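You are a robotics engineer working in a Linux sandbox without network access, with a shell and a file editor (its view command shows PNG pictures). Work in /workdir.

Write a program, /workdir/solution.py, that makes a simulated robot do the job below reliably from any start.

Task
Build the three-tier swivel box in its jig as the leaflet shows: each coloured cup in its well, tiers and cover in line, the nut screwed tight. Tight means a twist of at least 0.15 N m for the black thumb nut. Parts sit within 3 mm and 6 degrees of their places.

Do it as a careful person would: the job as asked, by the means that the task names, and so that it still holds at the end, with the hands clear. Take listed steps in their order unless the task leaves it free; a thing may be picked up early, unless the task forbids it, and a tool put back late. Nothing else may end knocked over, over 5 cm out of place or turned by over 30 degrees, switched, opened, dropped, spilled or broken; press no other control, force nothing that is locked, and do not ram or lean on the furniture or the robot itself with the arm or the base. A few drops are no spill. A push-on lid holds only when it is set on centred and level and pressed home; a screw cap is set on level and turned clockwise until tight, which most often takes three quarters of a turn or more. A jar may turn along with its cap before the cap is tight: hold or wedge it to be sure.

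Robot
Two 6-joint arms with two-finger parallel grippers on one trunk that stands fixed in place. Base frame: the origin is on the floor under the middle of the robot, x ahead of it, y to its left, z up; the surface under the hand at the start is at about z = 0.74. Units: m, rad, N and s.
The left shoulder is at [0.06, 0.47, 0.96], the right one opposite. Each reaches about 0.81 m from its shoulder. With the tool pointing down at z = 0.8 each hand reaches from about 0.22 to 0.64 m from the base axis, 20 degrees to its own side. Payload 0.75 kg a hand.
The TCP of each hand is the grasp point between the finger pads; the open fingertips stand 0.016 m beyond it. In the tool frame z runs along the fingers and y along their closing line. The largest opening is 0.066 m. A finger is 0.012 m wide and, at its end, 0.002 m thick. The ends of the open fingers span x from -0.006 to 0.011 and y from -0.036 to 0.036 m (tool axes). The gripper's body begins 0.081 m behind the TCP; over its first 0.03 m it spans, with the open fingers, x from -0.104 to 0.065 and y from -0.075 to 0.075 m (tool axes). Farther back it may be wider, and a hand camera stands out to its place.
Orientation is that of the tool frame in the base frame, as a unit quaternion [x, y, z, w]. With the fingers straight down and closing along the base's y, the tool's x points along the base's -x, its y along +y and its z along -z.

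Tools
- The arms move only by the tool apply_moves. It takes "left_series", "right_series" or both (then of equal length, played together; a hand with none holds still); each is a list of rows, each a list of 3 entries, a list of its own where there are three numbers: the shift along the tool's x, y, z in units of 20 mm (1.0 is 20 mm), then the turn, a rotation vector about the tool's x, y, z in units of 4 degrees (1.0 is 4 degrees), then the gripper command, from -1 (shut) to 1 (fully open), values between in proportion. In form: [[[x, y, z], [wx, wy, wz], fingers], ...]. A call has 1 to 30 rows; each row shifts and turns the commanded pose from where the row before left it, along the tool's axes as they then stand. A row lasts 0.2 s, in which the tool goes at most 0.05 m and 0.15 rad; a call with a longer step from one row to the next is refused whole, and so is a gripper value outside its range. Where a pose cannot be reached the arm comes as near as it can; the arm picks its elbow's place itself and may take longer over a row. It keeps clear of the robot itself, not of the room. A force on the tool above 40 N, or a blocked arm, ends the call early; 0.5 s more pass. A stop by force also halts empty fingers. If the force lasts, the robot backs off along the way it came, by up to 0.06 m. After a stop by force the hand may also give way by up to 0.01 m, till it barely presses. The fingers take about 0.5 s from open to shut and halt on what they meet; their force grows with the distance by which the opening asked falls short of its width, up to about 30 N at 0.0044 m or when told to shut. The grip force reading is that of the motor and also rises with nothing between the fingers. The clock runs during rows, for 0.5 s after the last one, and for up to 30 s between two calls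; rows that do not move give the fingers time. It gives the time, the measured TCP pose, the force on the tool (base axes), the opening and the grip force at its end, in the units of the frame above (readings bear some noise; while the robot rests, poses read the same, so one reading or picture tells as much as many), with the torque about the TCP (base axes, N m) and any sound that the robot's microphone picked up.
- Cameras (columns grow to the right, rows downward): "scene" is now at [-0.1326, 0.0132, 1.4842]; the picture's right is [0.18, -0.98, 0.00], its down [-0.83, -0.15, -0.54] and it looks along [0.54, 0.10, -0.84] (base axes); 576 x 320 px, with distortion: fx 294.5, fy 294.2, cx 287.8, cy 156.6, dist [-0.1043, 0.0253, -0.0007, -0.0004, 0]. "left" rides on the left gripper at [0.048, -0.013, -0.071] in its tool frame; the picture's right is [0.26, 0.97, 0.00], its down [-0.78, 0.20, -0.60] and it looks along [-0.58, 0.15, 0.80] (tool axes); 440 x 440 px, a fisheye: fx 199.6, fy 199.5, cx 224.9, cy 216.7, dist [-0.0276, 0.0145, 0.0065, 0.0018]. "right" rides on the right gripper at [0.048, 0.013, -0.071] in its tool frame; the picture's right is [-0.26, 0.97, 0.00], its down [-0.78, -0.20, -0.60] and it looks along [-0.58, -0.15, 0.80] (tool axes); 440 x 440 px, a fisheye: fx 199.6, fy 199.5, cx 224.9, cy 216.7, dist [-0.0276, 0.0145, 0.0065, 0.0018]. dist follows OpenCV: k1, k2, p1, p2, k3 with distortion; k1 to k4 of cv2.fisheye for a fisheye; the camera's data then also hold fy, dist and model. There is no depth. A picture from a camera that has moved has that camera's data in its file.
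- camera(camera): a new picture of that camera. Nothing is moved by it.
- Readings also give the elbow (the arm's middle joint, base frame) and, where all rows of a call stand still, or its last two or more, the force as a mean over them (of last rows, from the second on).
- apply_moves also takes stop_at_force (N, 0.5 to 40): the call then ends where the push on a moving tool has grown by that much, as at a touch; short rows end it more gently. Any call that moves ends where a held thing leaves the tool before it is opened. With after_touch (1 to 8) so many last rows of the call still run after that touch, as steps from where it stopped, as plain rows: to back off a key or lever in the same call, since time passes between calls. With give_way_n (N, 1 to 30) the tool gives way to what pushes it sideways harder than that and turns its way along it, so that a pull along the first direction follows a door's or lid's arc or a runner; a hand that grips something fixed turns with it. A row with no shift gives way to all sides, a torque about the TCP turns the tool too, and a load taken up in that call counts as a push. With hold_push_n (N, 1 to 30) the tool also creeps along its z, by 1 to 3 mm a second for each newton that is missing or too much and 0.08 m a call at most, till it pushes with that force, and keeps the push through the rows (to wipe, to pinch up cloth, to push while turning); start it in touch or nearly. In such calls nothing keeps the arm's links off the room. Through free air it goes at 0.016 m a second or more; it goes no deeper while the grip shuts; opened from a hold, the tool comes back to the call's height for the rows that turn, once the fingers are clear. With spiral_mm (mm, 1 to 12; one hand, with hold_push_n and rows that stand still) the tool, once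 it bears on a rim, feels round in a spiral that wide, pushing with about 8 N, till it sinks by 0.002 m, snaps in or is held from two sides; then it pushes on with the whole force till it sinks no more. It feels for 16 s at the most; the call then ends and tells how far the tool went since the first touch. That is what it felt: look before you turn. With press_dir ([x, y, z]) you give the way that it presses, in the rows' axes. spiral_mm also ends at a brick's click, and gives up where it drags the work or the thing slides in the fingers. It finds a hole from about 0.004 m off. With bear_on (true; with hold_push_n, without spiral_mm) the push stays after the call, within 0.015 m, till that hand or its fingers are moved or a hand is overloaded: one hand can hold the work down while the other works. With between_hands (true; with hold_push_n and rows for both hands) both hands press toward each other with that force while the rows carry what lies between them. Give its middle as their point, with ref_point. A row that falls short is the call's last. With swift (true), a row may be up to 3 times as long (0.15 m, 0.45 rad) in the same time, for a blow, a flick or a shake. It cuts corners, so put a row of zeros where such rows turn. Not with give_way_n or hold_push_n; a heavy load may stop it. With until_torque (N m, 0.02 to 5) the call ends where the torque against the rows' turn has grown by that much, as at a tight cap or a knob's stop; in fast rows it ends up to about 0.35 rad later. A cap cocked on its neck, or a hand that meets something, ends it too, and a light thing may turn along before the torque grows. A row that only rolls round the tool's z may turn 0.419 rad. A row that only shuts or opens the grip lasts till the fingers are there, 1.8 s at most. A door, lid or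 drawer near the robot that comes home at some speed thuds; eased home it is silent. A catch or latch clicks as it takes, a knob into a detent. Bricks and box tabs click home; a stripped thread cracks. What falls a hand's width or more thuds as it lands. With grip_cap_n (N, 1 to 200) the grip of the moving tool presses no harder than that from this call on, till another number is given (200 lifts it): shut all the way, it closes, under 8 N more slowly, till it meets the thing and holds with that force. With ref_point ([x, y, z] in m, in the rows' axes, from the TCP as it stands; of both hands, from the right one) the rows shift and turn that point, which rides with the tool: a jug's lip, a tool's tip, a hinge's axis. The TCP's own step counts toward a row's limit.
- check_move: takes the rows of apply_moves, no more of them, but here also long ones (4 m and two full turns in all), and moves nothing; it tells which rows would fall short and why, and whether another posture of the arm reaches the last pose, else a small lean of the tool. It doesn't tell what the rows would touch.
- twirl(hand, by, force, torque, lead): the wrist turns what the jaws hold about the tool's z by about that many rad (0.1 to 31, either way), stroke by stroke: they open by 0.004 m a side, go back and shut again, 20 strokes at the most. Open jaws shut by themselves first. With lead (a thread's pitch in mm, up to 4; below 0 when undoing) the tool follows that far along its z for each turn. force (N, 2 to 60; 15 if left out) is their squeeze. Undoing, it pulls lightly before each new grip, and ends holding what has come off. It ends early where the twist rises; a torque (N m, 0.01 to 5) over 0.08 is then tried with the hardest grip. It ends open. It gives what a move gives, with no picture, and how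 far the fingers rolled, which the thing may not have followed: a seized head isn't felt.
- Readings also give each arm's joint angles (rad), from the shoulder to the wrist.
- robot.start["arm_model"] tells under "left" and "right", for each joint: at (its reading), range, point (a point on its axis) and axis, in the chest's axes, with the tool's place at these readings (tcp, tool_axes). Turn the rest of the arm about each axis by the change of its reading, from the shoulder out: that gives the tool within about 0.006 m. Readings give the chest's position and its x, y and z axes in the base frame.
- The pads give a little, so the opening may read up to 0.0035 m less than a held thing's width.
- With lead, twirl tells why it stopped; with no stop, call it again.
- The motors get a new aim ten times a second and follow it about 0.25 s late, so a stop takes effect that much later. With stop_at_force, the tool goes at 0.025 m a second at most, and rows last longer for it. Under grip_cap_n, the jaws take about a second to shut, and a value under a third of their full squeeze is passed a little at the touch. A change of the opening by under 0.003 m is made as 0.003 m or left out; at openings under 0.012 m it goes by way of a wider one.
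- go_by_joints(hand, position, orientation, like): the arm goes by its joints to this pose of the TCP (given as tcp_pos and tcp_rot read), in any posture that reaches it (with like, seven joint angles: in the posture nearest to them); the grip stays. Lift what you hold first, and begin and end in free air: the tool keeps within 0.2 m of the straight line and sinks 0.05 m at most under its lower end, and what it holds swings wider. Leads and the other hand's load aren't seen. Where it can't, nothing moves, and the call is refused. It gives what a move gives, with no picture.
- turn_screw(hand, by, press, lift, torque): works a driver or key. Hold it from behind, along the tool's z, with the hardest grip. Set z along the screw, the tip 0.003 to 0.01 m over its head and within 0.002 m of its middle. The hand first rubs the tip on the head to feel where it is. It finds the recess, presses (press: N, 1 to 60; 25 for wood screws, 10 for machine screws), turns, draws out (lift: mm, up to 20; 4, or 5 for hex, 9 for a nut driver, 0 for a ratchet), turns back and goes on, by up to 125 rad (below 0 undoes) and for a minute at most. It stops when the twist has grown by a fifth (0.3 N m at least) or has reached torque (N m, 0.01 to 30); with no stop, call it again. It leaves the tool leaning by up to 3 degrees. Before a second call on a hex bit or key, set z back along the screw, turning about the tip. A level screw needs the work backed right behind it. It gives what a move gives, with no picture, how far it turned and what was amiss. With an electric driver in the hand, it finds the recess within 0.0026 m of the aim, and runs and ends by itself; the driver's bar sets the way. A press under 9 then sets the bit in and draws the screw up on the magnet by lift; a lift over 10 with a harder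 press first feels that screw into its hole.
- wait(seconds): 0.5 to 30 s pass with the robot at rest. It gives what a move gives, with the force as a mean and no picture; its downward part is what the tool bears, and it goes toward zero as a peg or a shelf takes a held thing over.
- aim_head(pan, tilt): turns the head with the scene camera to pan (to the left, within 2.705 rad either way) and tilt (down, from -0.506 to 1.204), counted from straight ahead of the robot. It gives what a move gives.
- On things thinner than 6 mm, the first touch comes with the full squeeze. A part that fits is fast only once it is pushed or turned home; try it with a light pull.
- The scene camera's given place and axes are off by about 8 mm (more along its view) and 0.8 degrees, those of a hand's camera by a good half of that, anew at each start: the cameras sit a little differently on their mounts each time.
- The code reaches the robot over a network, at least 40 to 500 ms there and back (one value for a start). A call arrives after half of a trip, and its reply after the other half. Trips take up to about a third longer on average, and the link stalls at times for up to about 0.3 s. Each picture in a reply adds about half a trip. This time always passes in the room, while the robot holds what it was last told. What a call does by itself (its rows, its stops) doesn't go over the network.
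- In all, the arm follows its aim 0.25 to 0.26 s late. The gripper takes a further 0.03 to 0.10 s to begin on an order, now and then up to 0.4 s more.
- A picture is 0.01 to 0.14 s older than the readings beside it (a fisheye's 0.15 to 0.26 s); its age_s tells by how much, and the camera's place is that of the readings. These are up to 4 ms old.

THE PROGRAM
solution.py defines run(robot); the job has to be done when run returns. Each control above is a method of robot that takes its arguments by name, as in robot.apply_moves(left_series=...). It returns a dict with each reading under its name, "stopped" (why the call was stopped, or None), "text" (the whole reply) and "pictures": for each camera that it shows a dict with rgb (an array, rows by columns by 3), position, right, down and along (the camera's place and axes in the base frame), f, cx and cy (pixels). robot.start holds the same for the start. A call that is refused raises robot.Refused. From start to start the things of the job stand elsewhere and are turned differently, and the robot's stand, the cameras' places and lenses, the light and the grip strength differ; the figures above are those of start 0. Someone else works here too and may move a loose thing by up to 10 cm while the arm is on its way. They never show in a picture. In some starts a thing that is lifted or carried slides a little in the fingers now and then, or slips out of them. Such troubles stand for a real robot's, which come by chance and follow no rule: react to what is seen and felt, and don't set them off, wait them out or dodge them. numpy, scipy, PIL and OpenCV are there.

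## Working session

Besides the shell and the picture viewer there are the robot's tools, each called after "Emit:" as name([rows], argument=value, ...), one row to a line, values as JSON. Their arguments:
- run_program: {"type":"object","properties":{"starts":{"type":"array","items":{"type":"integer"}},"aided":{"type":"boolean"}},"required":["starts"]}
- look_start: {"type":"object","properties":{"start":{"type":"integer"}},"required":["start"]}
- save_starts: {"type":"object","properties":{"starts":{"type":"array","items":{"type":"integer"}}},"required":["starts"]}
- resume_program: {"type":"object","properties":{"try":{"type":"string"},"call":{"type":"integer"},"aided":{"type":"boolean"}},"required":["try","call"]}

Start 0 reads:
t: 0.0
left_tcp_pos: [0.2828, 0.0654, 1.0868]
left_tcp_rot: [0.0, 1.0, 0.006, -0.003]
left_wrist_force: [0.9, -0.1, -0.3]
left_ft_torque: [-0.05, 0.0, 0.0]
left_gripper_width: 0.066
left_grip_force: 0.0
left_joint angles: [1.066, 0.414, 0.0, 0.901, 0.002, 1.843, 1.066]
left_elbow: [0.1439, 0.3169, 1.2113]
right_tcp_pos: [0.3086, -0.1744, 1.059]
right_tcp_rot: [-0.001, 1.0, -0.003, -0.003]
right_wrist_force: [-0.5, -0.3, -0.8]
right_ft_torque: [-0.02, 0.0, 0.01]
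right_gripper_width: 0.066
right_grip_force: 0.1
right_joint angles: [0.871, 0.096, 0.0, 1.456, 0.002, 1.6, 0.869]
right_elbow: [0.1171, -0.4031, 1.253]
chest position: [0.0001, 0.0002, 0.9599]
chest axes: [[1.0, 0.0004, 0.0], [-0.0004, 1.0, 0.0], [0.0, 0.0, 1.0]]
head pan, tilt: [0.176, 0.997]
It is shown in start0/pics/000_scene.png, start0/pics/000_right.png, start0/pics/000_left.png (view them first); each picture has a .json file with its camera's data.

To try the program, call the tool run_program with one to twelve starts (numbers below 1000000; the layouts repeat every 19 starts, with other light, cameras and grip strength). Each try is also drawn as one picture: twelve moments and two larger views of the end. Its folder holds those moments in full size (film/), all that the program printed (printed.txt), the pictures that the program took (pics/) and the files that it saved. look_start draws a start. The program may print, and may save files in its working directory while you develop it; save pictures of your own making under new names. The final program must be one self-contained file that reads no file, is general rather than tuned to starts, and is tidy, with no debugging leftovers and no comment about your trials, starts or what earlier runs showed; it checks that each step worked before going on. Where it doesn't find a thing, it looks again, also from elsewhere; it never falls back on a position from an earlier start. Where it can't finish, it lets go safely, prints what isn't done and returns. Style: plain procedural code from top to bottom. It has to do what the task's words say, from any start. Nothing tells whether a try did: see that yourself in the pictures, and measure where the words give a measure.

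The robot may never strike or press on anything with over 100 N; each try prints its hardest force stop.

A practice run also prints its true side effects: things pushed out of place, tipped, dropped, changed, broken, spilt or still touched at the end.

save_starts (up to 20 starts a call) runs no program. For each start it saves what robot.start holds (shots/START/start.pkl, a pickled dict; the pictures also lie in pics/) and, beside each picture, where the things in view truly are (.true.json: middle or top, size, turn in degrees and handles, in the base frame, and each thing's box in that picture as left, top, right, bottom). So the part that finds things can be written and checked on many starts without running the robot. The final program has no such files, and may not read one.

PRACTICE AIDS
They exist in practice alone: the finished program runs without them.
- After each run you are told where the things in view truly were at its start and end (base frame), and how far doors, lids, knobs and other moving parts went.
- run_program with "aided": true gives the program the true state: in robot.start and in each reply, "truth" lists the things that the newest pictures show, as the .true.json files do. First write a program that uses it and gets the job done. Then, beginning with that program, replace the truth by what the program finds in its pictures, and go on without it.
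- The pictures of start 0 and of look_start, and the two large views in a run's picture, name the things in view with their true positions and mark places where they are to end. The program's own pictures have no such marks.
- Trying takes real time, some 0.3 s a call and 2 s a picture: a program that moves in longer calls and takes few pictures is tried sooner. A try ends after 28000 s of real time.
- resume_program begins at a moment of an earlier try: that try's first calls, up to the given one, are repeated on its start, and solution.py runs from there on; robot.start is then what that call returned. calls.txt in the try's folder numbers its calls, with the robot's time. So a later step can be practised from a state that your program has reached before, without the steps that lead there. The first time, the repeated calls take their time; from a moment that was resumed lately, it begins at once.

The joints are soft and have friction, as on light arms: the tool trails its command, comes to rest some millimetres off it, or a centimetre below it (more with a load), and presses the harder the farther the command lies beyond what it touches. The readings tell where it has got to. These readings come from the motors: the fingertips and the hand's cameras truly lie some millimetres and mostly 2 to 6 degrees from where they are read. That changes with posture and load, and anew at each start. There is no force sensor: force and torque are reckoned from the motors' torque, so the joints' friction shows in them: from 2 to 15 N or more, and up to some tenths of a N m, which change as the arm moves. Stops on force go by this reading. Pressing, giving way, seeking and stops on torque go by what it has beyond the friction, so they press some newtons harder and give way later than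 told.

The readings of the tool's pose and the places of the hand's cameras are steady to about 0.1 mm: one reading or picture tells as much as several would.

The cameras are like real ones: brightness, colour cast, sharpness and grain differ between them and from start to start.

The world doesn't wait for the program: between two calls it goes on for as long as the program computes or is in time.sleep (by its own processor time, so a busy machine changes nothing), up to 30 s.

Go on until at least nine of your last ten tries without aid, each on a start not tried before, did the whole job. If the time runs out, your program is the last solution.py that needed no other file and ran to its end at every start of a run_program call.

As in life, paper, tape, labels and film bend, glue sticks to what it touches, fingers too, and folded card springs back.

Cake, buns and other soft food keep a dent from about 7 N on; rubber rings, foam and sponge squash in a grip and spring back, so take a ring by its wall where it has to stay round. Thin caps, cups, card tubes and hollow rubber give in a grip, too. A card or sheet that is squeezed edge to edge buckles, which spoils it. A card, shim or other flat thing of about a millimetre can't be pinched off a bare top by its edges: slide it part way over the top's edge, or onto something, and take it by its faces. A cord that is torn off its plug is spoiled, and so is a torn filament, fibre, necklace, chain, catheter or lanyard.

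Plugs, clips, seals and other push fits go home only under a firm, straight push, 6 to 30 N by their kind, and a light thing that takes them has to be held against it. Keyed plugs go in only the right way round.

```bash
cd /workdir; ls -laR . | head -50; cat start0/pics/*.json; nproc; free -g; python3 -c "import cv2, scipy, numpy, sys; print(cv2.__version__, scipy.__version__, numpy.__version__, sys.version)"
```

```text
.:
total 16
drwxr-xr-x  4 agent agent 4096 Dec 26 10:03 .
drwxr-xr-x 22 root  root  4096 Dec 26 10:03 ..
drwxr-xr-x  2 agent agent 4096 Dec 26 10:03 pics
drwxr-xr-x  3 agent agent 4096 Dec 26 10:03 start0

./pics:
total 8
drwxr-xr-x 2 agent agent 4096 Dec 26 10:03 .
drwxr-xr-x 4 agent agent 4096 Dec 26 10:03 ..

./start0:
total 12
drwxr-xr-x 3 agent agent 4096 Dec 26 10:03 .
drwxr-xr-x 4 agent agent 4096 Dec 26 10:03 ..
drwxr-xr-x 2 agent agent 4096 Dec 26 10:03 pics

./start0/pics:
total 896
drwxr-xr-x 2 agent agent   4096 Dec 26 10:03 .
drwxr-xr-x 3 agent agent   4096 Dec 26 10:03 ..
-rw-r--r-- 1 agent agent    272 Jan  1  1970 000_left.json
-rw-r--r-- 1 agent agent 286382 Jan  1  1970 000_left.png
-rw-r--r-- 1 agent agent    273 Jan  1  1970 000_right.json
-rw-r--r-- 1 agent agent 288202 Jan  1  1970 000_right.png
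-rw-r--r-- 1 agent agent    278 Jan  1  1970 000_scene.json
-rw-r--r-- 1 agent agent 316430 Jan  1  1970 000_scene.png
{"position": [0.2364, 0.0526, 1.1582], "right": [-0.2577, 0.9661, 0.014], "down": [0.7802, 0.1995, 0.593], "along": [0.5701, 0.1637, -0.8051], "f": 199.6, "cx": 224.9, "cy": 216.7, "fy": 199.5, "dist": [-0.0276, 0.0145, 0.0065, 0.0018], "model": "fisheye", "age_s": 0.183}{"position": [0.26, -0.1618, 1.13], "right": [0.2518, 0.9677, -0.0079], "down": [0.7809, -0.1983, 0.5924], "along": [0.5718, -0.1553, -0.8055], "f": 199.6, "cx": 224.9, "cy": 216.7, "fy": 199.5, "dist": [-0.0276, 0.0145, 0.0065, 0.0018], "model": "fisheye", "age_s": 0.226}{"position": [-0.1326, 0.0132, 1.4842], "right": [0.1757, -0.9844, 0.0], "down": [-0.8264, -0.1475, -0.5435], "along": [0.535, 0.0955, -0.8394], "f": 294.5, "cx": 287.8, "cy": 156.6, "fy": 294.2, "dist": [-0.1043, 0.0253, -0.0007, -0.0004, 0], "model": "radial", "age_s": 0.103}2
               total        used        free      shared  buff/cache   available
Mem:               3           0           3           0           0           3
Swap:              0           0           0
4.12.0 1.16.1 2.3.5 3.13.15 (main, Aug  5 2026, 12:25:43) [GCC 15.3.0]
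```

View /workdir/start0/pics/000_scene.png

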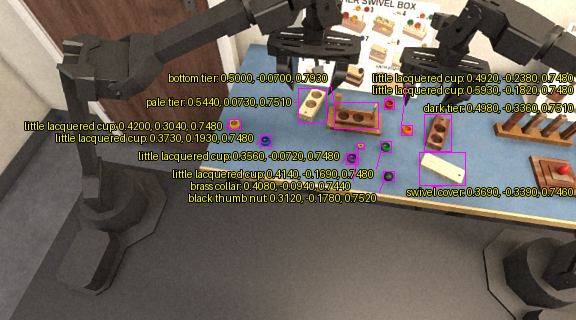

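View /workdir/start0/pics/000_right.png

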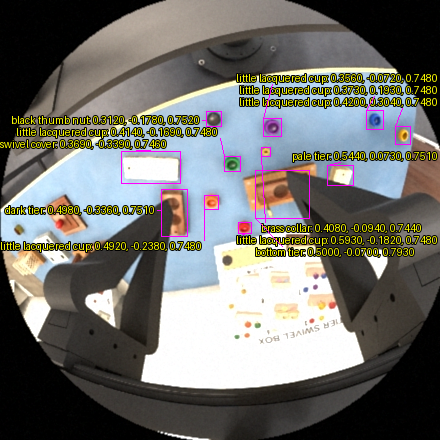

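View /workdir/start0/pics/000_left.png

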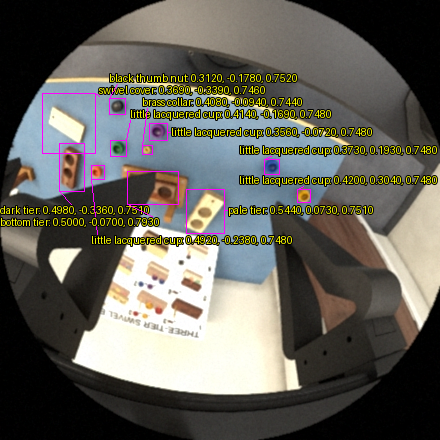

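Emit:
save_starts(starts=[0,1,2,3,4,5,6,7,8,9,10,11,12,13,14,15,16,17,18])

```text
shots/0: start.pkl, pics/000_scene.true.json, pics/000_right.true.json, pics/000_left.true.json
shots/1: start.pkl, pics/000_scene.true.json, pics/000_right.true.json, pics/000_left.true.json
shots/2: start.pkl, pics/000_scene.true.json, pics/000_right.true.json, pics/000_left.true.json
shots/3: start.pkl, pics/000_scene.true.json, pics/000_right.true.json, pics/000_left.true.json
shots/4: start.pkl, pics/000_scene.true.json, pics/000_right.true.json, pics/000_left.true.json
shots/5: start.pkl, pics/000_scene.true.json, pics/000_right.true.json, pics/000_left.true.json
shots/6: start.pkl, pics/000_scene.true.json, pics/000_right.true.json, pics/000_left.true.json
shots/7: start.pkl, pics/000_scene.true.json, pics/000_right.true.json, pics/000_left.true.json
shots/8: start.pkl, pics/000_scene.true.json, pics/000_right.true.json, pics/000_left.true.json
shots/9: start.pkl, pics/000_scene.true.json, pics/000_right.true.json, pics/000_left.true.json
shots/10: start.pkl, pics/000_scene.true.json, pics/000_right.true.json, pics/000_left.true.json
shots/11: start.pkl, pics/000_scene.true.json, pics/000_right.true.json, pics/000_left.true.json
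shots/12: start.pkl, pics/000_scene.true.json, pics/000_right.true.json, pics/000_left.true.json
shots/13: start.pkl, pics/000_scene.true.json, pics/000_right.true.json, pics/000_left.true.json
shots/14: start.pkl, pics/000_scene.true.json, pics/000_right.true.json, pics/000_left.true.json
shots/15: start.pkl, pics/000_scene.true.json, pics/000_right.true.json, pics/000_left.true.json
shots/16: start.pkl, pics/000_scene.true.json, pics/000_right.true.json, pics/000_left.true.json
shots/17: start.pkl, pics/000_scene.true.json, pics/000_right.true.json, pics/000_left.true.json
shots/18: start.pkl, pics/000_scene.true.json, pics/000_right.true.json, pics/000_left.true.json
```

Emit:
look_start(start=1)

```text
t: 0.0
left_tcp_pos: [0.2659, 0.117, 1.083]
left_tcp_rot: [0.001, 1.0, 0.005, -0.003]
left_wrist_force: [-0.3, -0.5, 0.1]
left_ft_torque: [0.05, 0.0, -0.01]
left_gripper_width: 0.066
left_grip_force: 0.1
left_joint angles: [1.044, 0.185, 0.0, 1.257, 0.0, 1.712, 1.042]
left_elbow: [0.117, 0.372, 1.2442]
right_tcp_pos: [0.2748, -0.0917, 1.0571]
right_tcp_rot: [-0.001, 1.0, -0.005, -0.003]
right_wrist_force: [0.2, 0.5, -0.4]
right_ft_torque: [0.01, -0.03, 0.02]
right_gripper_width: 0.066
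right_grip_force: 0.0
right_joint angles: [1.054, 0.274, 0.0, 1.215, 0.002, 1.665, 1.051]
right_elbow: [0.129, -0.349, 1.2331]
chest position: [0.0001, 0.0002, 0.9601]
chest axes: [[1.0, 0.0, 0.0], [0.0, 1.0, 0.0], [0.0, 0.0, 1.0]]
head pan, tilt: [0.082, 0.862]
pictures: runs/002_start1/pics/000_scene.png, runs/002_start1/pics/000_right.png, runs/002_start1/pics/000_left.png
```

```bash
cd /workdir; ls -R shots/0 runs; cat shots/0/pics/000_scene.true.json; echo; python3 -c "
import pickle
d=pickle.load(open('shots/0/start.pkl','rb'))
for k,v in d.items():
    if k=='pictures':
        for c,p in v.items(): print(c,{a:(b if a!='rgb' else b.shape) for a,b in p.items()})
    else: print(k,':',v)
"
```

```text
runs:
002_start1

runs/002_start1:
pics

runs/002_start1/pics:
000_left.json
000_left.png
000_right.json
000_right.png
000_scene.json
000_scene.png

shots/0:
pics
start.pkl

shots/0/pics:
000_left.json
000_left.png
000_left.true.json
000_right.json
000_right.png
000_right.true.json
000_scene.json
000_scene.png
000_scene.true.json
{"time_s": 0.0, "things": [{"name": "pale tier", "centre": [0.544, 0.073, 0.751], "size": [0.124, 0.05, 0.023], "yaw": 164.0, "tilt": 0, "foot_top_z": [0.74, 0.763], "box": [298, 88, 326, 122]}, {"name": "dark tier", "centre": [0.498, -0.336, 0.751], "size": [0.124, 0.05, 0.023], "yaw": -18.0, "tilt": 0, "foot_top_z": [0.74, 0.763], "box": [424, 114, 451, 151]}, {"name": "swivel cover", "centre": [0.369, -0.339, 0.746], "size": [0.124, 0.05, 0.012], "yaw": -113.0, "tilt": 0, "foot_top_z": [0.74, 0.752], "box": [419, 152, 465, 185]}, {"name": "little lacquered cup", "centre": [0.593, -0.182, 0.748], "size": [0.033, 0.033, 0.017], "yaw": -72.0, "tilt": 0, "foot_top_z": [0.74, 0.757], "box": [384, 99, 394, 109]}, {"name": "little lacquered cup",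 "centre": [0.42, 0.304, 0.748], "size": [0.033, 0.033, 0.017], "yaw": -126.0, "tilt": 0, "foot_top_z": [0.74, 0.757], "box": [229, 119, 240, 129]}, {"name": "little lacquered cup", "centre": [0.414, -0.169, 0.748], "size": [0.033, 0.033, 0.017], "yaw": -60.0, "tilt": 0, "foot_top_z": [0.74, 0.757], "box": [380, 141, 391, 152]}, {"name": "little lacquered cup", "centre": [0.492, -0.238, 0.748], "size": [0.033, 0.033, 0.017], "yaw": -30.0, "tilt": 0, "foot_top_z": [0.74, 0.757], "box": [401, 125, 412, 135]}, {"name": "little lacquered cup", "centre": [0.373, 0.193, 0.748], "size": [0.033, 0.033, 0.017], "yaw": 122.0, "tilt": 0, "foot_top_z": [0.74, 0.757], "box": [260, 135, 271, 146]}, {"name": "little lacquered cup", "centre": [0.356, -0.072, 0.748], "size": [0.033, 0.033, 0.017], "yaw": 14.0, "tilt": 0, "foot_top_z": [0.74, 0.757], "box": [346, 153, 358, 164]}, {"name": "brass collar", "centre": [0.408, -0.094, 0.744], "size": [0.018, 0.018, 0.008], "yaw": -38.0, "tilt": 0, "foot_top_z": [0.74, 0.748], "box": [357, 143, 364, 149]}, {"name": "black thumb nut", "centre": [0.312, -0.178, 0.752], "size": [0.027, 0.027, 0.024], "yaw": 66.0, "tilt": 0, "foot_top_z": [0.74, 0.763], "box": [383, 171, 394, 181]}, {"name": "bottom tier", "centre": [0.5, -0.07, 0.793], "size": [0.124, 0.05, 0.098], "yaw": -90.0, "tilt": 0, "foot_top_z": [0.744, 0.842], "box": [334, 102, 378, 128]}]}
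stopped : None
text : t: 0.0
left_tcp_pos: [0.2828, 0.0654, 1.0868]
left_tcp_rot: [0.0, 1.0, 0.006, -0.003]
left_wrist_force: [0.9, -0.1, -0.3]
left_ft_torque: [-0.05, 0.0, 0.0]
left_gripper_width: 0.066
left_grip_force: 0.0
left_joint angles: [1.066, 0.414, 0.0, 0.901, 0.002, 1.843, 1.066]
left_elbow: [0.1439, 0.3169, 1.2113]
right_tcp_pos: [0.3086, -0.1744, 1.059]
right_tcp_rot: [-0.001, 1.0, -0.003, -0.003]
right_wrist_force: [-0.5, -0.3, -0.8]
right_ft_torque: [-0.02, 0.0, 0.01]
right_gripper_width: 0.066
right_grip_force: 0.1
right_joint angles: [0.871, 0.096, 0.0, 1.456, 0.002, 1.6, 0.869]
right_elbow: [0.1171, -0.4031, 1.253]
chest position: [0.0001, 0.0002, 0.9599]
chest axes: [[1.0, 0.0004, 0.0], [-0.0004, 1.0, 0.0], [0.0, 0.0, 1.0]]
head pan, tilt: [0.176, 0.997]
t : 0.0
left_tcp_pos : [0.2828, 0.0654, 1.0868]
left_tcp_rot : [0.0, 1.0, 0.006, -0.003]
left_wrist_force : [0.9, -0.1, -0.3]
left_ft_torque : [-0.05, 0.0, 0.0]
left_gripper_width : 0.066
left_grip_force : 0.0
left_joint angles : [1.066, 0.414, 0.0, 0.901, 0.002, 1.843, 1.066]
left_elbow : [0.1439, 0.3169, 1.2113]
right_tcp_pos : [0.3086, -0.1744, 1.059]
right_tcp_rot : [-0.001, 1.0, -0.003, -0.003]
right_wrist_force : [-0.5, -0.3, -0.8]
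right_ft_torque : [-0.02, 0.0, 0.01]
right_gripper_width : 0.066
right_grip_force : 0.1
right_joint angles : [0.871, 0.096, 0.0, 1.456, 0.002, 1.6, 0.869]
right_elbow : [0.1171, -0.4031, 1.253]
chest position : [0.0001, 0.0002, 0.9599]
chest axes : [[1.0, 0.0004, 0.0], [-0.0004, 1.0, 0.0], [0.0, 0.0, 1.0]]
head pan, tilt : [0.176, 0.997]
scene {'position': array([-0.1326,  0.0132,  1.4842]), 'right': array([ 0.1757, -0.9844,  0.    ]), 'down': array([-0.8264, -0.1475, -0.5435]), 'along': array([ 0.535 ,  0.0955, -0.8394]), 'f': 294.5, 'cx': 287.8, 'cy': 156.6, 'fy': 294.2, 'dist': array([-0.1043,  0.0253, -0.0007, -0.0004,  0.    ]), 'model': 'radial', 'age_s': 0.103, 'rgb': (320, 576, 3)}
right {'position': array([ 0.26  , -0.1618,  1.13  ]), 'right': array([ 0.2518,  0.9677, -0.0079]), 'down': array([ 0.7809, -0.1983,  0.5924]), 'along': array([ 0.5718, -0.1553, -0.8055]), 'f': 199.6, 'cx': 224.9, 'cy': 216.7, 'fy': 199.5, 'dist': array([-0.0276,  0.0145,  0.0065,  0.0018]), 'model': 'fisheye', 'age_s': 0.226, 'rgb': (440, 440, 3)}
left {'position': array([0.2364, 0.0526, 1.1582]), 'right': array([-0.2577,  0.9661,  0.014 ]), 'down': array([0.7802, 0.1995, 0.593 ]), 'along': array([ 0.5701,  0.1637, -0.8051]), 'f': 199.6, 'cx': 224.9, 'cy': 216.7, 'fy': 199.5, 'dist': array([-0.0276,  0.0145,  0.0065,  0.0018]), 'model': 'fisheye', 'age_s': 0.183, 'rgb': (440, 440, 3)}
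arm_model : {'left': {'at': [1.06727, 0.41347, 0.0, 0.90129, 0.00087, 1.84237, 1.06622], 'range': [[-3.05433, 3.05433], [-1.81514, 1.22173], [0.0, 0.0], [0.03491, 3.10669], [-3.05433, 3.05433], [-1.8326, 2.19911], [-3.05433, 3.05433]], 'point': [[0.06, 0.47, -0.048], [0.06, 0.47, 0.0], [0.06, 0.47, 0.0], [0.1445, 0.3167, 0.2508], [0.2378, 0.1472, 0.3015], [0.2845, 0.0625, 0.3268], [0.2837, 0.0639, 0.2221]], 'axis': [[0.0, 0.0, -1.0], [0.8759, 0.4826, 0.0], [0.0, 0.0, 0.0], [0.8759, 0.4826, 0.0], [-0.4668, 0.8473, -0.2534], [0.876, 0.4824, -0.0009], [0.0082, -0.0131, 0.9999]], 'slides': [False, False, False, False, False, False, False], 'tcp': [0.283, 0.0651, 0.1271], 'tool_axes': [[-1.0, 0.0004, 0.0074], [0.0005, 0.9999, 0.0131], [-0.0074, 0.0131, -0.9999]]}, 'right': {'at': [0.87092, 0.09564, 0.0, 1.45526, 0.00227, 1.59994, 0.8683], 'range': [[-3.05433, 3.05433], [-1.81514, 1.22173], [0.0, 0.0], [0.03491, 3.10669], [-3.05433, 3.05433], [-1.8326, 2.19911], [-3.05433, 3.05433]], 'point': [[0.06, -0.47, -0.0481], [0.06, -0.47, 0.0], [0.06, -0.47, 0.0], [0.1166, -0.4027, 0.2929], [0.2454, -0.2498, 0.2969], [0.3098, -0.1733, 0.2989], [0.309, -0.1739, 0.1942]], 'axis': [[0.0, 0.0, 1.0], [-0.765, 0.6441, 0.0], [0.0, 0.0, 0.0], [-0.765, 0.6441, 0.0], [0.644, 0.7648, 0.0199], [-0.765, 0.644, 0.0022], [-0.0076, -0.0056, -1.0]], 'slides': [False, False, False, False, False, False, False], 'tcp': [0.3084, -0.1744, 0.0992], 'tool_axes': [[-1.0, -0.0019, 0.0069], [-0.0019, 1.0, -0.0056], [-0.0069, -0.0056, -1.0]]}}
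```

View /workdir/runs/002_start1/pics/000_scene.png

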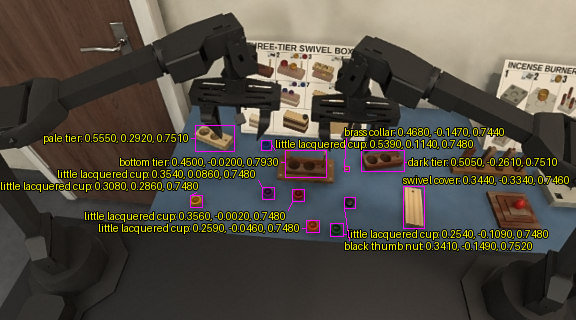

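```bash
cd /workdir; mkdir -p v; cat > montage.py <<'E'
import pickle, cv2, numpy as np
ims=[]
for s in range(19):
    d=pickle.load(open(f'shots/{s}/start.pkl','rb'))
    im=d['pictures']['scene']['rgb'][:,:,::-1].copy()
    cv2.putText(im,str(s),(5,300),0,1,(0,255,255),2)
    ims.append(im)
ims.append(ims[0]*0)
for k in range(0,20,10):
    rows=[np.hstack(ims[k+i:k+i+2]) for i in range(0,10,2)]
    cv2.imwrite(f'v/m{k}.png',np.vstack(rows))
E
python3 montage.py
python3 - <<'E'
import json,glob
for s in range(19):
    th={}
    for c in ['scene','left','right']:
        for t in json.load(open(f'/workdir/shots/{s}/pics/000_{c}.true.json'))['things']:
            th[(t['name'],tuple(t['centre']))]=t
    print(s, ' '.join(f"{t['name'].split()[0][:4]}({t['centre'][0]:.2f},{t['centre'][1]:.2f}"+(f",{t['yaw']:.0f})" if t['size'][0]>0.1 else ')') for t in th.values()))
E
```

```text
0 pale(0.54,0.07,164) dark(0.50,-0.34,-18) swiv(0.37,-0.34,-113) litt(0.59,-0.18) litt(0.42,0.30) litt(0.41,-0.17) litt(0.49,-0.24) litt(0.37,0.19) litt(0.36,-0.07) bras(0.41,-0.09) blac(0.31,-0.18) bott(0.50,-0.07,-90)
1 pale(0.56,0.29,-112) dark(0.51,-0.26,-76) swiv(0.34,-0.33,-8) litt(0.36,-0.00) litt(0.31,0.29) litt(0.25,-0.11) litt(0.26,-0.05) litt(0.54,0.11) litt(0.35,0.09) bras(0.47,-0.15) blac(0.34,-0.15) bott(0.45,-0.02,-90)
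2 pale(0.57,0.30,76) dark(0.58,-0.13,-82) swiv(0.44,-0.27,-92) litt(0.41,0.39) litt(0.45,0.33) litt(0.33,0.11) litt(0.40,-0.07) litt(0.42,0.07) litt(0.56,0.17) bras(0.38,-0.00) blac(0.31,-0.32) bott(0.50,0.03,-90)
3 pale(0.43,0.25,-21) dark(0.54,-0.33,8) swiv(0.39,-0.32,44) litt(0.40,0.09) litt(0.26,0.14) litt(0.54,0.04) litt(0.28,-0.08) litt(0.29,0.21) litt(0.50,0.16) blac(0.36,-0.17) bott(0.45,-0.07,-90) leaf(0.69,-0.07,-90)
4 pale(0.52,0.23,-88) dark(0.63,-0.19,-110) swiv(0.53,-0.23,100) litt(0.46,-0.01) litt(0.36,0.11) litt(0.72,0.33) litt(0.42,0.24) litt(0.44,0.07) litt(0.40,0.18) blac(0.41,-0.17) bott(0.55,0.03,-90)
5 pale(0.58,0.08,-135) dark(0.68,-0.40,-139) swiv(0.59,-0.27,-9) litt(0.62,0.21) litt(0.46,0.09) litt(0.47,-0.20) litt(0.34,0.17) litt(0.35,-0.00) litt(0.46,-0.12) bras(0.34,-0.18) blac(0.45,-0.31) bott(0.55,-0.12,-90) leaf(0.79,-0.08,-91) groo(0.60,-0.61)
6 pale(0.49,0.17,-102) dark(0.42,-0.23,-101) swiv(0.31,-0.10,77) litt(0.40,0.17) litt(0.48,0.28) litt(0.57,0.13) litt(0.41,-0.08) litt(0.31,0.20) litt(0.56,0.28) blac(0.37,0.06) bott(0.50,-0.02,-90)
7 pale(0.53,0.23,-171) dark(0.44,-0.24,84) swiv(0.25,-0.28,-153) litt(0.28,0.34) litt(0.26,0.15) litt(0.48,-0.04) litt(0.41,-0.14) litt(0.31,-0.10) litt(0.28,0.06) bras(0.26,-0.05) blac(0.28,-0.16) bott(0.40,-0.02,-90) leaf(0.63,-0.08,-92) groo(0.45,-0.51) groo(0.45,-0.58)
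8 pale(0.56,0.27,-32) dark(0.57,-0.17,108) swiv(0.40,-0.34,64) litt(0.39,0.15) litt(0.39,-0.06) litt(0.44,-0.18) litt(0.42,0.08) litt(0.41,0.23) litt(0.52,0.13) blac(0.36,-0.16) bott(0.50,-0.02,-90)
9 pale(0.38,0.39,33) dark(0.55,-0.15,152) swiv(0.37,-0.16,150) litt(0.39,0.20) litt(0.31,0.00) litt(0.59,0.15) litt(0.32,0.13) litt(0.59,0.08) litt(0.56,0.23) bras(0.39,0.07) blac(0.57,-0.27) bott(0.50,0.03,-90)
10 pale(0.43,0.15,-100) dark(0.55,-0.27,-83) swiv(0.37,-0.32,91) litt(0.35,0.27) litt(0.34,0.14) litt(0.38,0.04) litt(0.57,-0.14) litt(0.58,0.12) litt(0.49,0.30) bras(0.48,-0.23) blac(0.64,-0.31) bott(0.50,-0.07,-90)
11 pale(0.32,0.01,-5) dark(0.39,-0.14,60) swiv(0.42,-0.34,119) litt(0.39,0.26) litt(0.43,0.17) litt(0.59,0.26) litt(0.53,0.15) litt(0.30,-0.13) litt(0.28,0.22) bras(0.47,-0.17) blac(0.52,-0.24) bott(0.45,0.03,-90) leaf(0.69,-0.03,-92) groo(0.50,-0.46)
12 pale(0.56,0.16,-142) dark(0.41,-0.10,2) swiv(0.59,-0.27,1) litt(0.39,-0.01) litt(0.35,0.21) litt(0.68,0.26) litt(0.64,-0.08) litt(0.48,0.35) litt(0.56,0.33) bras(0.44,-0.18) blac(0.37,0.08) bott(0.55,-0.02,-90)
13 pale(0.34,-0.09,-37) dark(0.48,-0.41,91) swiv(0.36,-0.29,103) litt(0.24,-0.09) litt(0.39,0.09) litt(0.24,0.18) litt(0.39,0.20) litt(0.35,0.03) litt(0.46,0.08) bras(0.27,-0.26) blac(0.33,-0.18) bott(0.45,-0.12,-90) leaf(0.66,-0.04,-98)
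14 pale(0.32,-0.11,-176) dark(0.56,-0.40,-81) swiv(0.36,-0.38,-31) litt(0.43,-0.26) litt(0.26,0.02) litt(0.41,0.20) litt(0.27,0.13) litt(0.38,0.03) litt(0.51,0.12) blac(0.31,-0.27) bott(0.45,-0.12,-90) groo(0.50,-0.61) leaf(0.70,-0.10,-91)
15 pale(0.47,0.19,-66) dark(0.48,-0.32,-97) swiv(0.38,-0.12,-88) litt(0.36,0.08) litt(0.54,0.08) litt(0.27,0.01) litt(0.40,0.32) litt(0.36,0.21) litt(0.33,0.35) bras(0.53,-0.12) blac(0.30,-0.24) bott(0.45,-0.02,-90) leaf(0.68,-0.06,-89)
16 pale(0.48,0.34,-120) dark(0.53,0.15,-88) swiv(0.46,-0.12,-69) litt(0.35,0.25) litt(0.45,0.24) litt(0.28,0.20) litt(0.33,0.06) litt(0.25,0.09) litt(0.26,0.37) bras(0.35,-0.19) blac(0.37,-0.04) bott(0.45,0.08,-90)
17 pale(0.55,0.21,91) dark(0.49,-0.31,-162) swiv(0.35,-0.19,-3) litt(0.31,0.17) litt(0.33,0.29) litt(0.37,-0.00) litt(0.33,0.08) litt(0.34,-0.10) litt(0.55,0.05) bras(0.48,0.07) blac(0.31,-0.28) bott(0.50,-0.07,-90) leaf(0.73,-0.06,-89)
18 pale(0.48,-0.01,-90) dark(0.55,-0.33,-92) swiv(0.32,-0.29,171) litt(0.32,-0.09) litt(0.25,0.03) litt(0.42,0.32) litt(0.31,0.21) litt(0.23,-0.05) litt(0.40,0.15) bras(0.39,-0.19) blac(0.33,0.14) bott(0.40,-0.02,-90) leaf(0.63,0.01,-88)
```

View /workdir/v/m0.png

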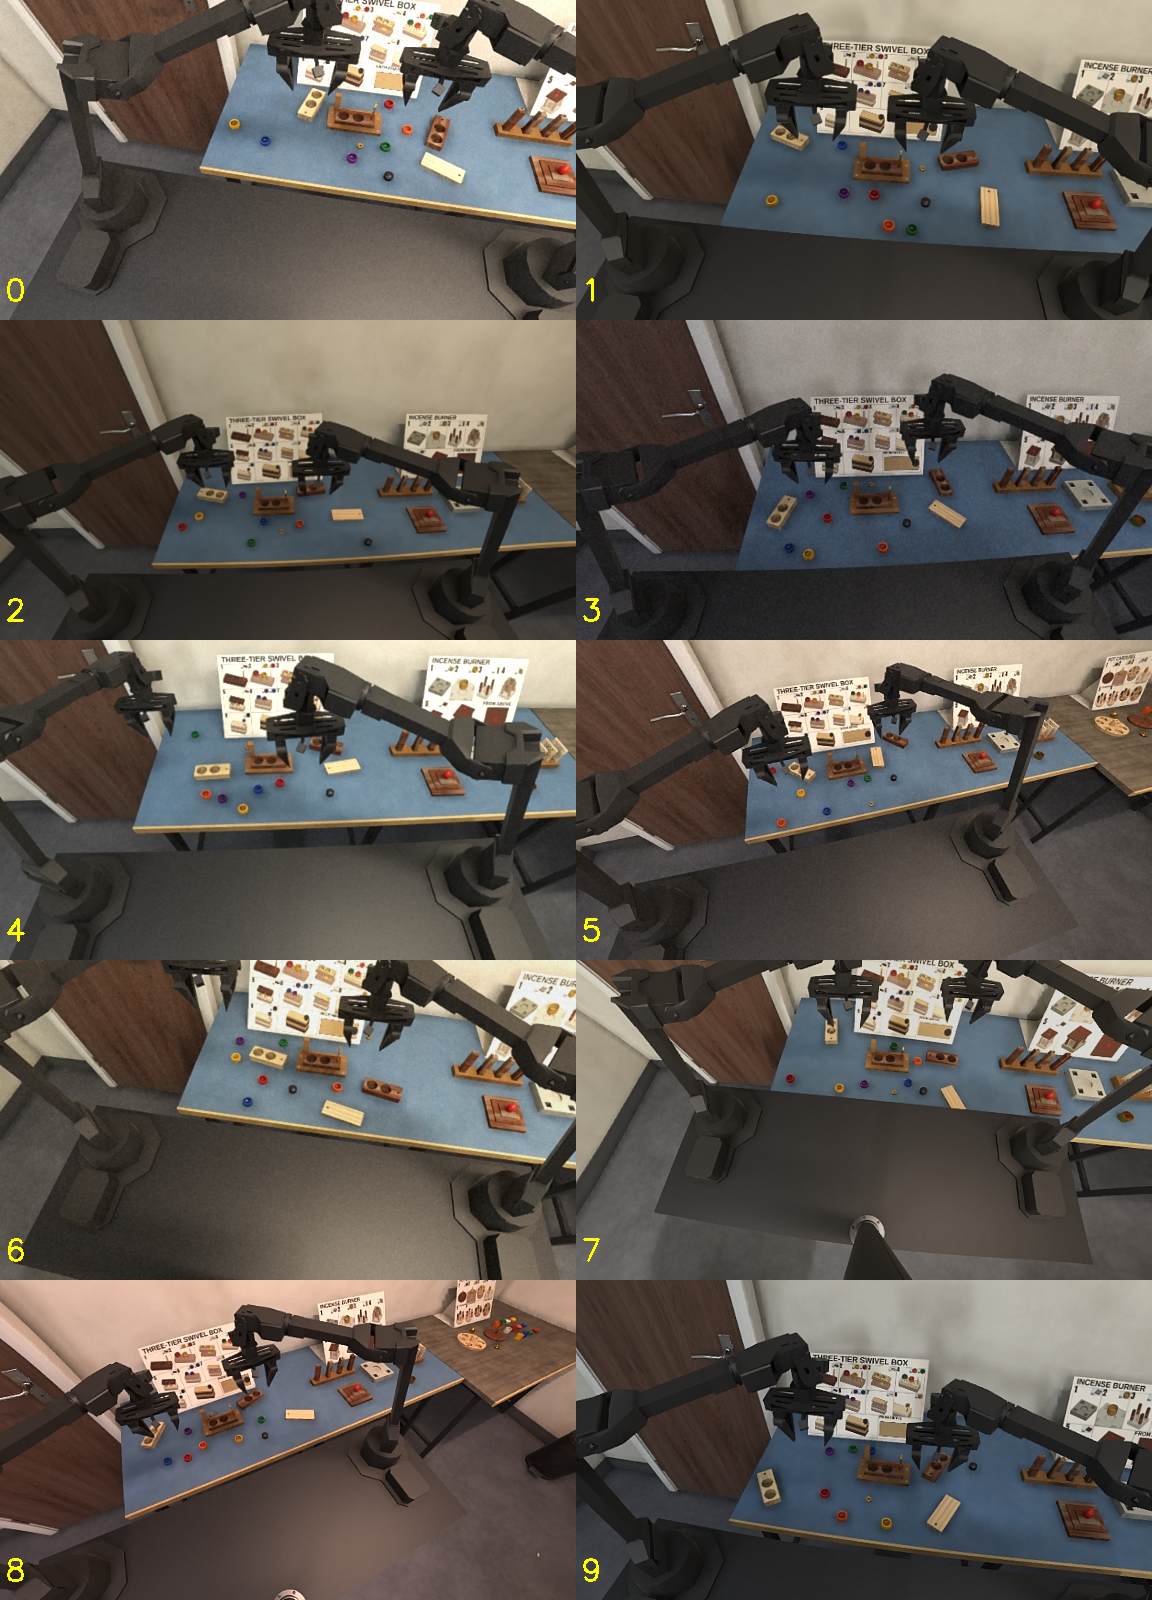

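View /workdir/v/m10.png

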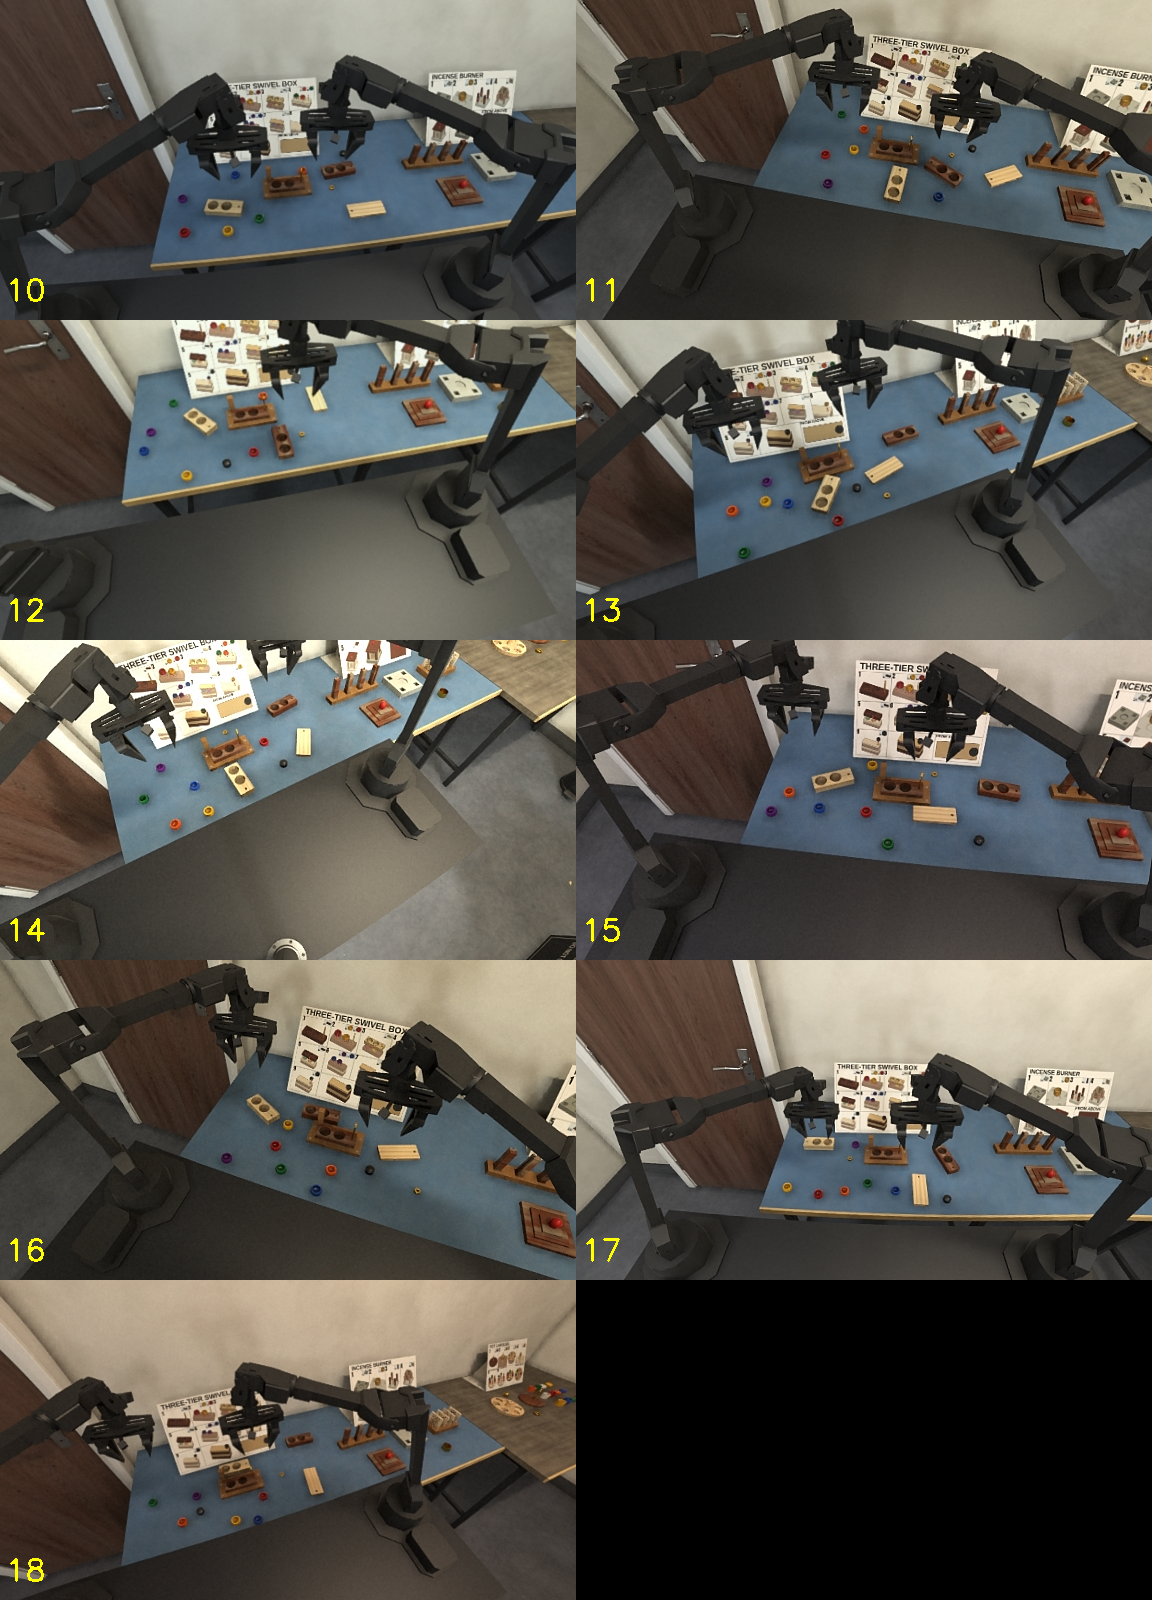

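```bash
cd /workdir; cat > solution.py <<'E'
import numpy as np, pickle, time
from scipy.spatial.transform import Rotation as Rot
np.set_printoptions(precision=4, suppress=True, linewidth=160)
DOWN = np.diag([-1.,1,-1])
def run(robot):
    st={'r':robot.start}
    print([a for a in dir(robot) if not a.startswith('_')])
    cmd={h:(np.array(robot.start[h+'_tcp_pos']),Rot.from_quat(robot.start[h+'_tcp_rot']).as_matrix()) for h in ('left','right')}
    log=[]
    def move(h,p,R,g=1,step=0.03,**kw):
        p0,R0=cmd[h]; p=np.array(p,float)
        rv=Rot.from_matrix(R0.T@R).as_rotvec()
        n=int(max(1,np.ceil(np.linalg.norm(p-p0)/step),np.ceil(np.linalg.norm(rv)/0.12)))
        rows=[]
        for i in range(n):
            Ri=R0@Rot.from_rotvec(rv*i/n).as_matrix()
            rows.append([list(Ri.T@(p-p0)/n/0.02),list(np.degrees(rv/n)/4),g])
        r=robot.apply_moves(**{h+'_series':rows},**kw)
        cmd[h]=(p,R)
        print(h,'cmd',p,'got',r[h+'_tcp_pos'],'rot err',np.degrees(Rot.from_matrix(Rot.from_quat(r[h+'_tcp_rot']).as_matrix()@R.T).as_rotvec()),r['t'],r['stopped'],list(r['pictures']), r[h+'_wrist_force'])
        log.append(r)
        return r
    def cam(c):
        r=robot.camera(camera=c); log.append(r); return r
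    r=move('left',[0.3,0.4,1.05],DOWN)
    print(r['text']); print(r.keys())
    r=move('right',[0.3,-0.4,1.05],DOWN)
    r=robot.aim_head(pan=-0.08,tilt=0.75); print(r['text'])
    r=cam('scene'); print(r['text'], r.keys())
    Ry=lambda a:Rot.from_euler('y',a,degrees=True).as_matrix()
    Rz=lambda a:Rot.from_euler('z',a,degrees=True).as_matrix()
    move('right',[0.5,-0.07,0.98],Ry(-35)@DOWN); cam('right')
    move('right',[0.60,-0.07,0.92],Ry(-40)@DOWN); cam('right')
    move('right',[0.62,-0.14,0.90],Ry(-40)@DOWN); cam('right')
    move('right',[0.62,0.0,0.90],Ry(-40)@DOWN); cam('right')
    move('right',[0.60,-0.07,0.85],Ry(-40)@DOWN); cam('right')
    move('right',[0.5,-0.07,0.95],DOWN); cam('right')
    move('right',[0.5,-0.07,0.88],DOWN); cam('right')
    move('right',[0.42,-0.07,0.85],DOWN); cam('right')
    pickle.dump(log,open('log.pkl','wb'))
E
```

```text
(no output)
```

Emit:
run_program(starts=[0], aided=true)

```text
start 0: the program ran to its end; ended at 23 s after 20 calls; force stops 0; side effects: none; picture: runs/003_start0/film.png
truly, at the start (base frame, m): pale tier middle [0.544, 0.073, 0.751], turned 164.0 degrees; dark tier middle [0.498, -0.336, 0.751], turned -18.0 degrees; swivel cover middle [0.369, -0.339, 0.746], turned -113.0 degrees; little lacquered cup middle [0.593, -0.182, 0.748], turned -72.0 degrees; little lacquered cup middle [0.42, 0.304, 0.748], turned -126.0 degrees; little lacquered cup middle [0.414, -0.169, 0.748], turned -60.0 degrees; little lacquered cup middle [0.492, -0.238, 0.748], turned -30.0 degrees; little lacquered cup middle [0.373, 0.193, 0.748], turned 122.0 degrees; little lacquered cup middle [0.356, -0.072, 0.748], turned 14.0 degrees; brass collar middle [0.408, -0.094, 0.744],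 turned -38.0 degrees; black thumb nut middle [0.312, -0.178, 0.752], turned 66.0 degrees; bottom tier middle [0.5, -0.07, 0.793], turned -90.0 degrees
truly, at the end (base frame, m): pale tier middle [0.544, 0.073, 0.751], turned 164.0 degrees; dark tier middle [0.498, -0.336, 0.751], turned -18.0 degrees; swivel cover middle [0.369, -0.339, 0.746], turned -113.0 degrees; little lacquered cup middle [0.593, -0.182, 0.748], turned -72.0 degrees; little lacquered cup middle [0.42, 0.304, 0.748], turned -126.0 degrees; little lacquered cup middle [0.414, -0.169, 0.748], turned -60.0 degrees; little lacquered cup middle [0.492, -0.238, 0.748], turned -30.0 degrees; little lacquered cup middle [0.373, 0.193, 0.748], turned 122.0 degrees; little lacquered cup middle [0.356, -0.072, 0.748], turned 14.0 degrees; brass collar middle [0.408, -0.094, 0.744], turned -38.0 degrees; black thumb nut middle [0.312, -0.178, 0.752], turned 66.0 degrees; bottom tier middle [0.5, -0.07, 0.793], turned -90.0 degrees; leaflet middle [0.741, -0.07, 0.873], turned -90.0 degrees
est axes: [[1.0, 0.0, 0.0], [0.0, 1.0, 0.0], [0.0, 0.0, 1.0]]
head pan, tilt: [0.176, 0.997]
dict_keys(['stopped', 'text', 't', 'left_tcp_pos', 'left_tcp_rot', 'left_wrist_force', 'left_ft_torque', 'left_gripper_width', 'left_grip_force', 'left_joint angles', 'left_elbow', 'right_tcp_pos', 'right_tcp_rot', 'right_wrist_force', 'right_ft_torque', 'right_gripper_width', 'right_grip_force', 'right_joint angles', 'right_elbow', "left joints allow a turn about the tool's z of", 'chest position', 'chest axes', 'head pan, tilt', 'truth', 'pictures'])
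right cmd [ 0.3  -0.4   1.05] got [0.3019, -0.3983, 1.0483] rot err [0.2292 0.6875 0.1146] 5.3 None [] [10.8, 4.3, 4.2]
t: 6.7
left_tcp_pos: [0.3011, 0.3993, 1.0486]
left_tcp_rot: [0.001, 1.0, -0.004, -0.007]
left_wrist_force: [10.9, -3.5, 5.0]
left_ft_torque: [0.13, 0.26, 0.02]
left_gripper_width: 0.066
left_grip_force: 0.1
left_joint angles: [0.274, -0.347, 0.0, 1.965, 0.012, 1.536, 0.272]
left_elbow: [0.016, 0.4828, 1.262]
right_tcp_pos: [0.3012, -0.3999, 1.0475]
right_tcp_rot: [0.001, 1.0, 0.003, -0.007]
right_wrist_force: [10.1, 4.8, 3.5]
right_ft_torque: [-0.1, 0.1, -0.01]
right_gripper_width: 0.066
right_grip_force: 0.1
right_joint angles: [0.276, -0.346, 0.0, 1.967, 0.009, 1.534, 0.276]
right_elbow: [0.0162, -0.4819, 1.2622]
chest position: [0.0001, 0.0002, 0.9599]
chest axes: [[1.0, 0.0, 0.0], [0.0, 1.0, 0.0], [0.0, 0.0, 1.0]]
head pan, tilt: [-0.08, 0.749]
taken dict_keys(['stopped', 'text', 'taken', 'truth', 'pictures'])
right cmd [ 0.5  -0.07  0.98] got [0.4979, -0.0723, 0.9817] rot err [ 0.2875  0.4492 -0.1496] 10.4 None [] [-12.0, -17.1, -4.3]
right cmd [ 0.6  -0.07  0.92] got [0.5961, -0.0694, 0.9209] rot err [-0.0685  0.7386 -0.1469] 12.2 None [] [-18.7, -17.9, -1.1]
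right cmd [ 0.62 -0.14  0.9 ] got [0.6172, -0.1382, 0.8763] rot err [-0.8618  1.9338 -0.3137] 13.8 None [] [21.6, 17.4, -4.1]
right cmd [0.62 0.   0.9 ] got [0.6214, -0.0559, 0.9033] rot err [ 0.5875 -0.2403 -0.2739] 15.8 None [] [-5.3, -7.2, 3.1]
right cmd [ 0.6  -0.07  0.85] got [0.5962, -0.1263, 0.8281] rot err [-1.0479  1.9338 -0.1374] 17.6 None [] [17.2, 15.8, -7.1]
right cmd [ 0.5  -0.07  0.95] got [0.4988, -0.1251, 0.9496] rot err [ 0.1146 -0.2292 -0.1146] 19.7 None [] [-20.2, -14.7, -5.3]
right cmd [ 0.5  -0.07  0.88] got [0.5, -0.1247, 0.8865] rot err [ 0.4584 -0.2292 -0.1146] 21.3 None [] [2.4, 2.2, 5.7]
right cmd [ 0.42 -0.07  0.85] got [0.4185, -0.1285, 0.8361] rot err [-1.0312  1.375   0.1146] 22.8 None [] [14.7, 13.0, -4.3]
```

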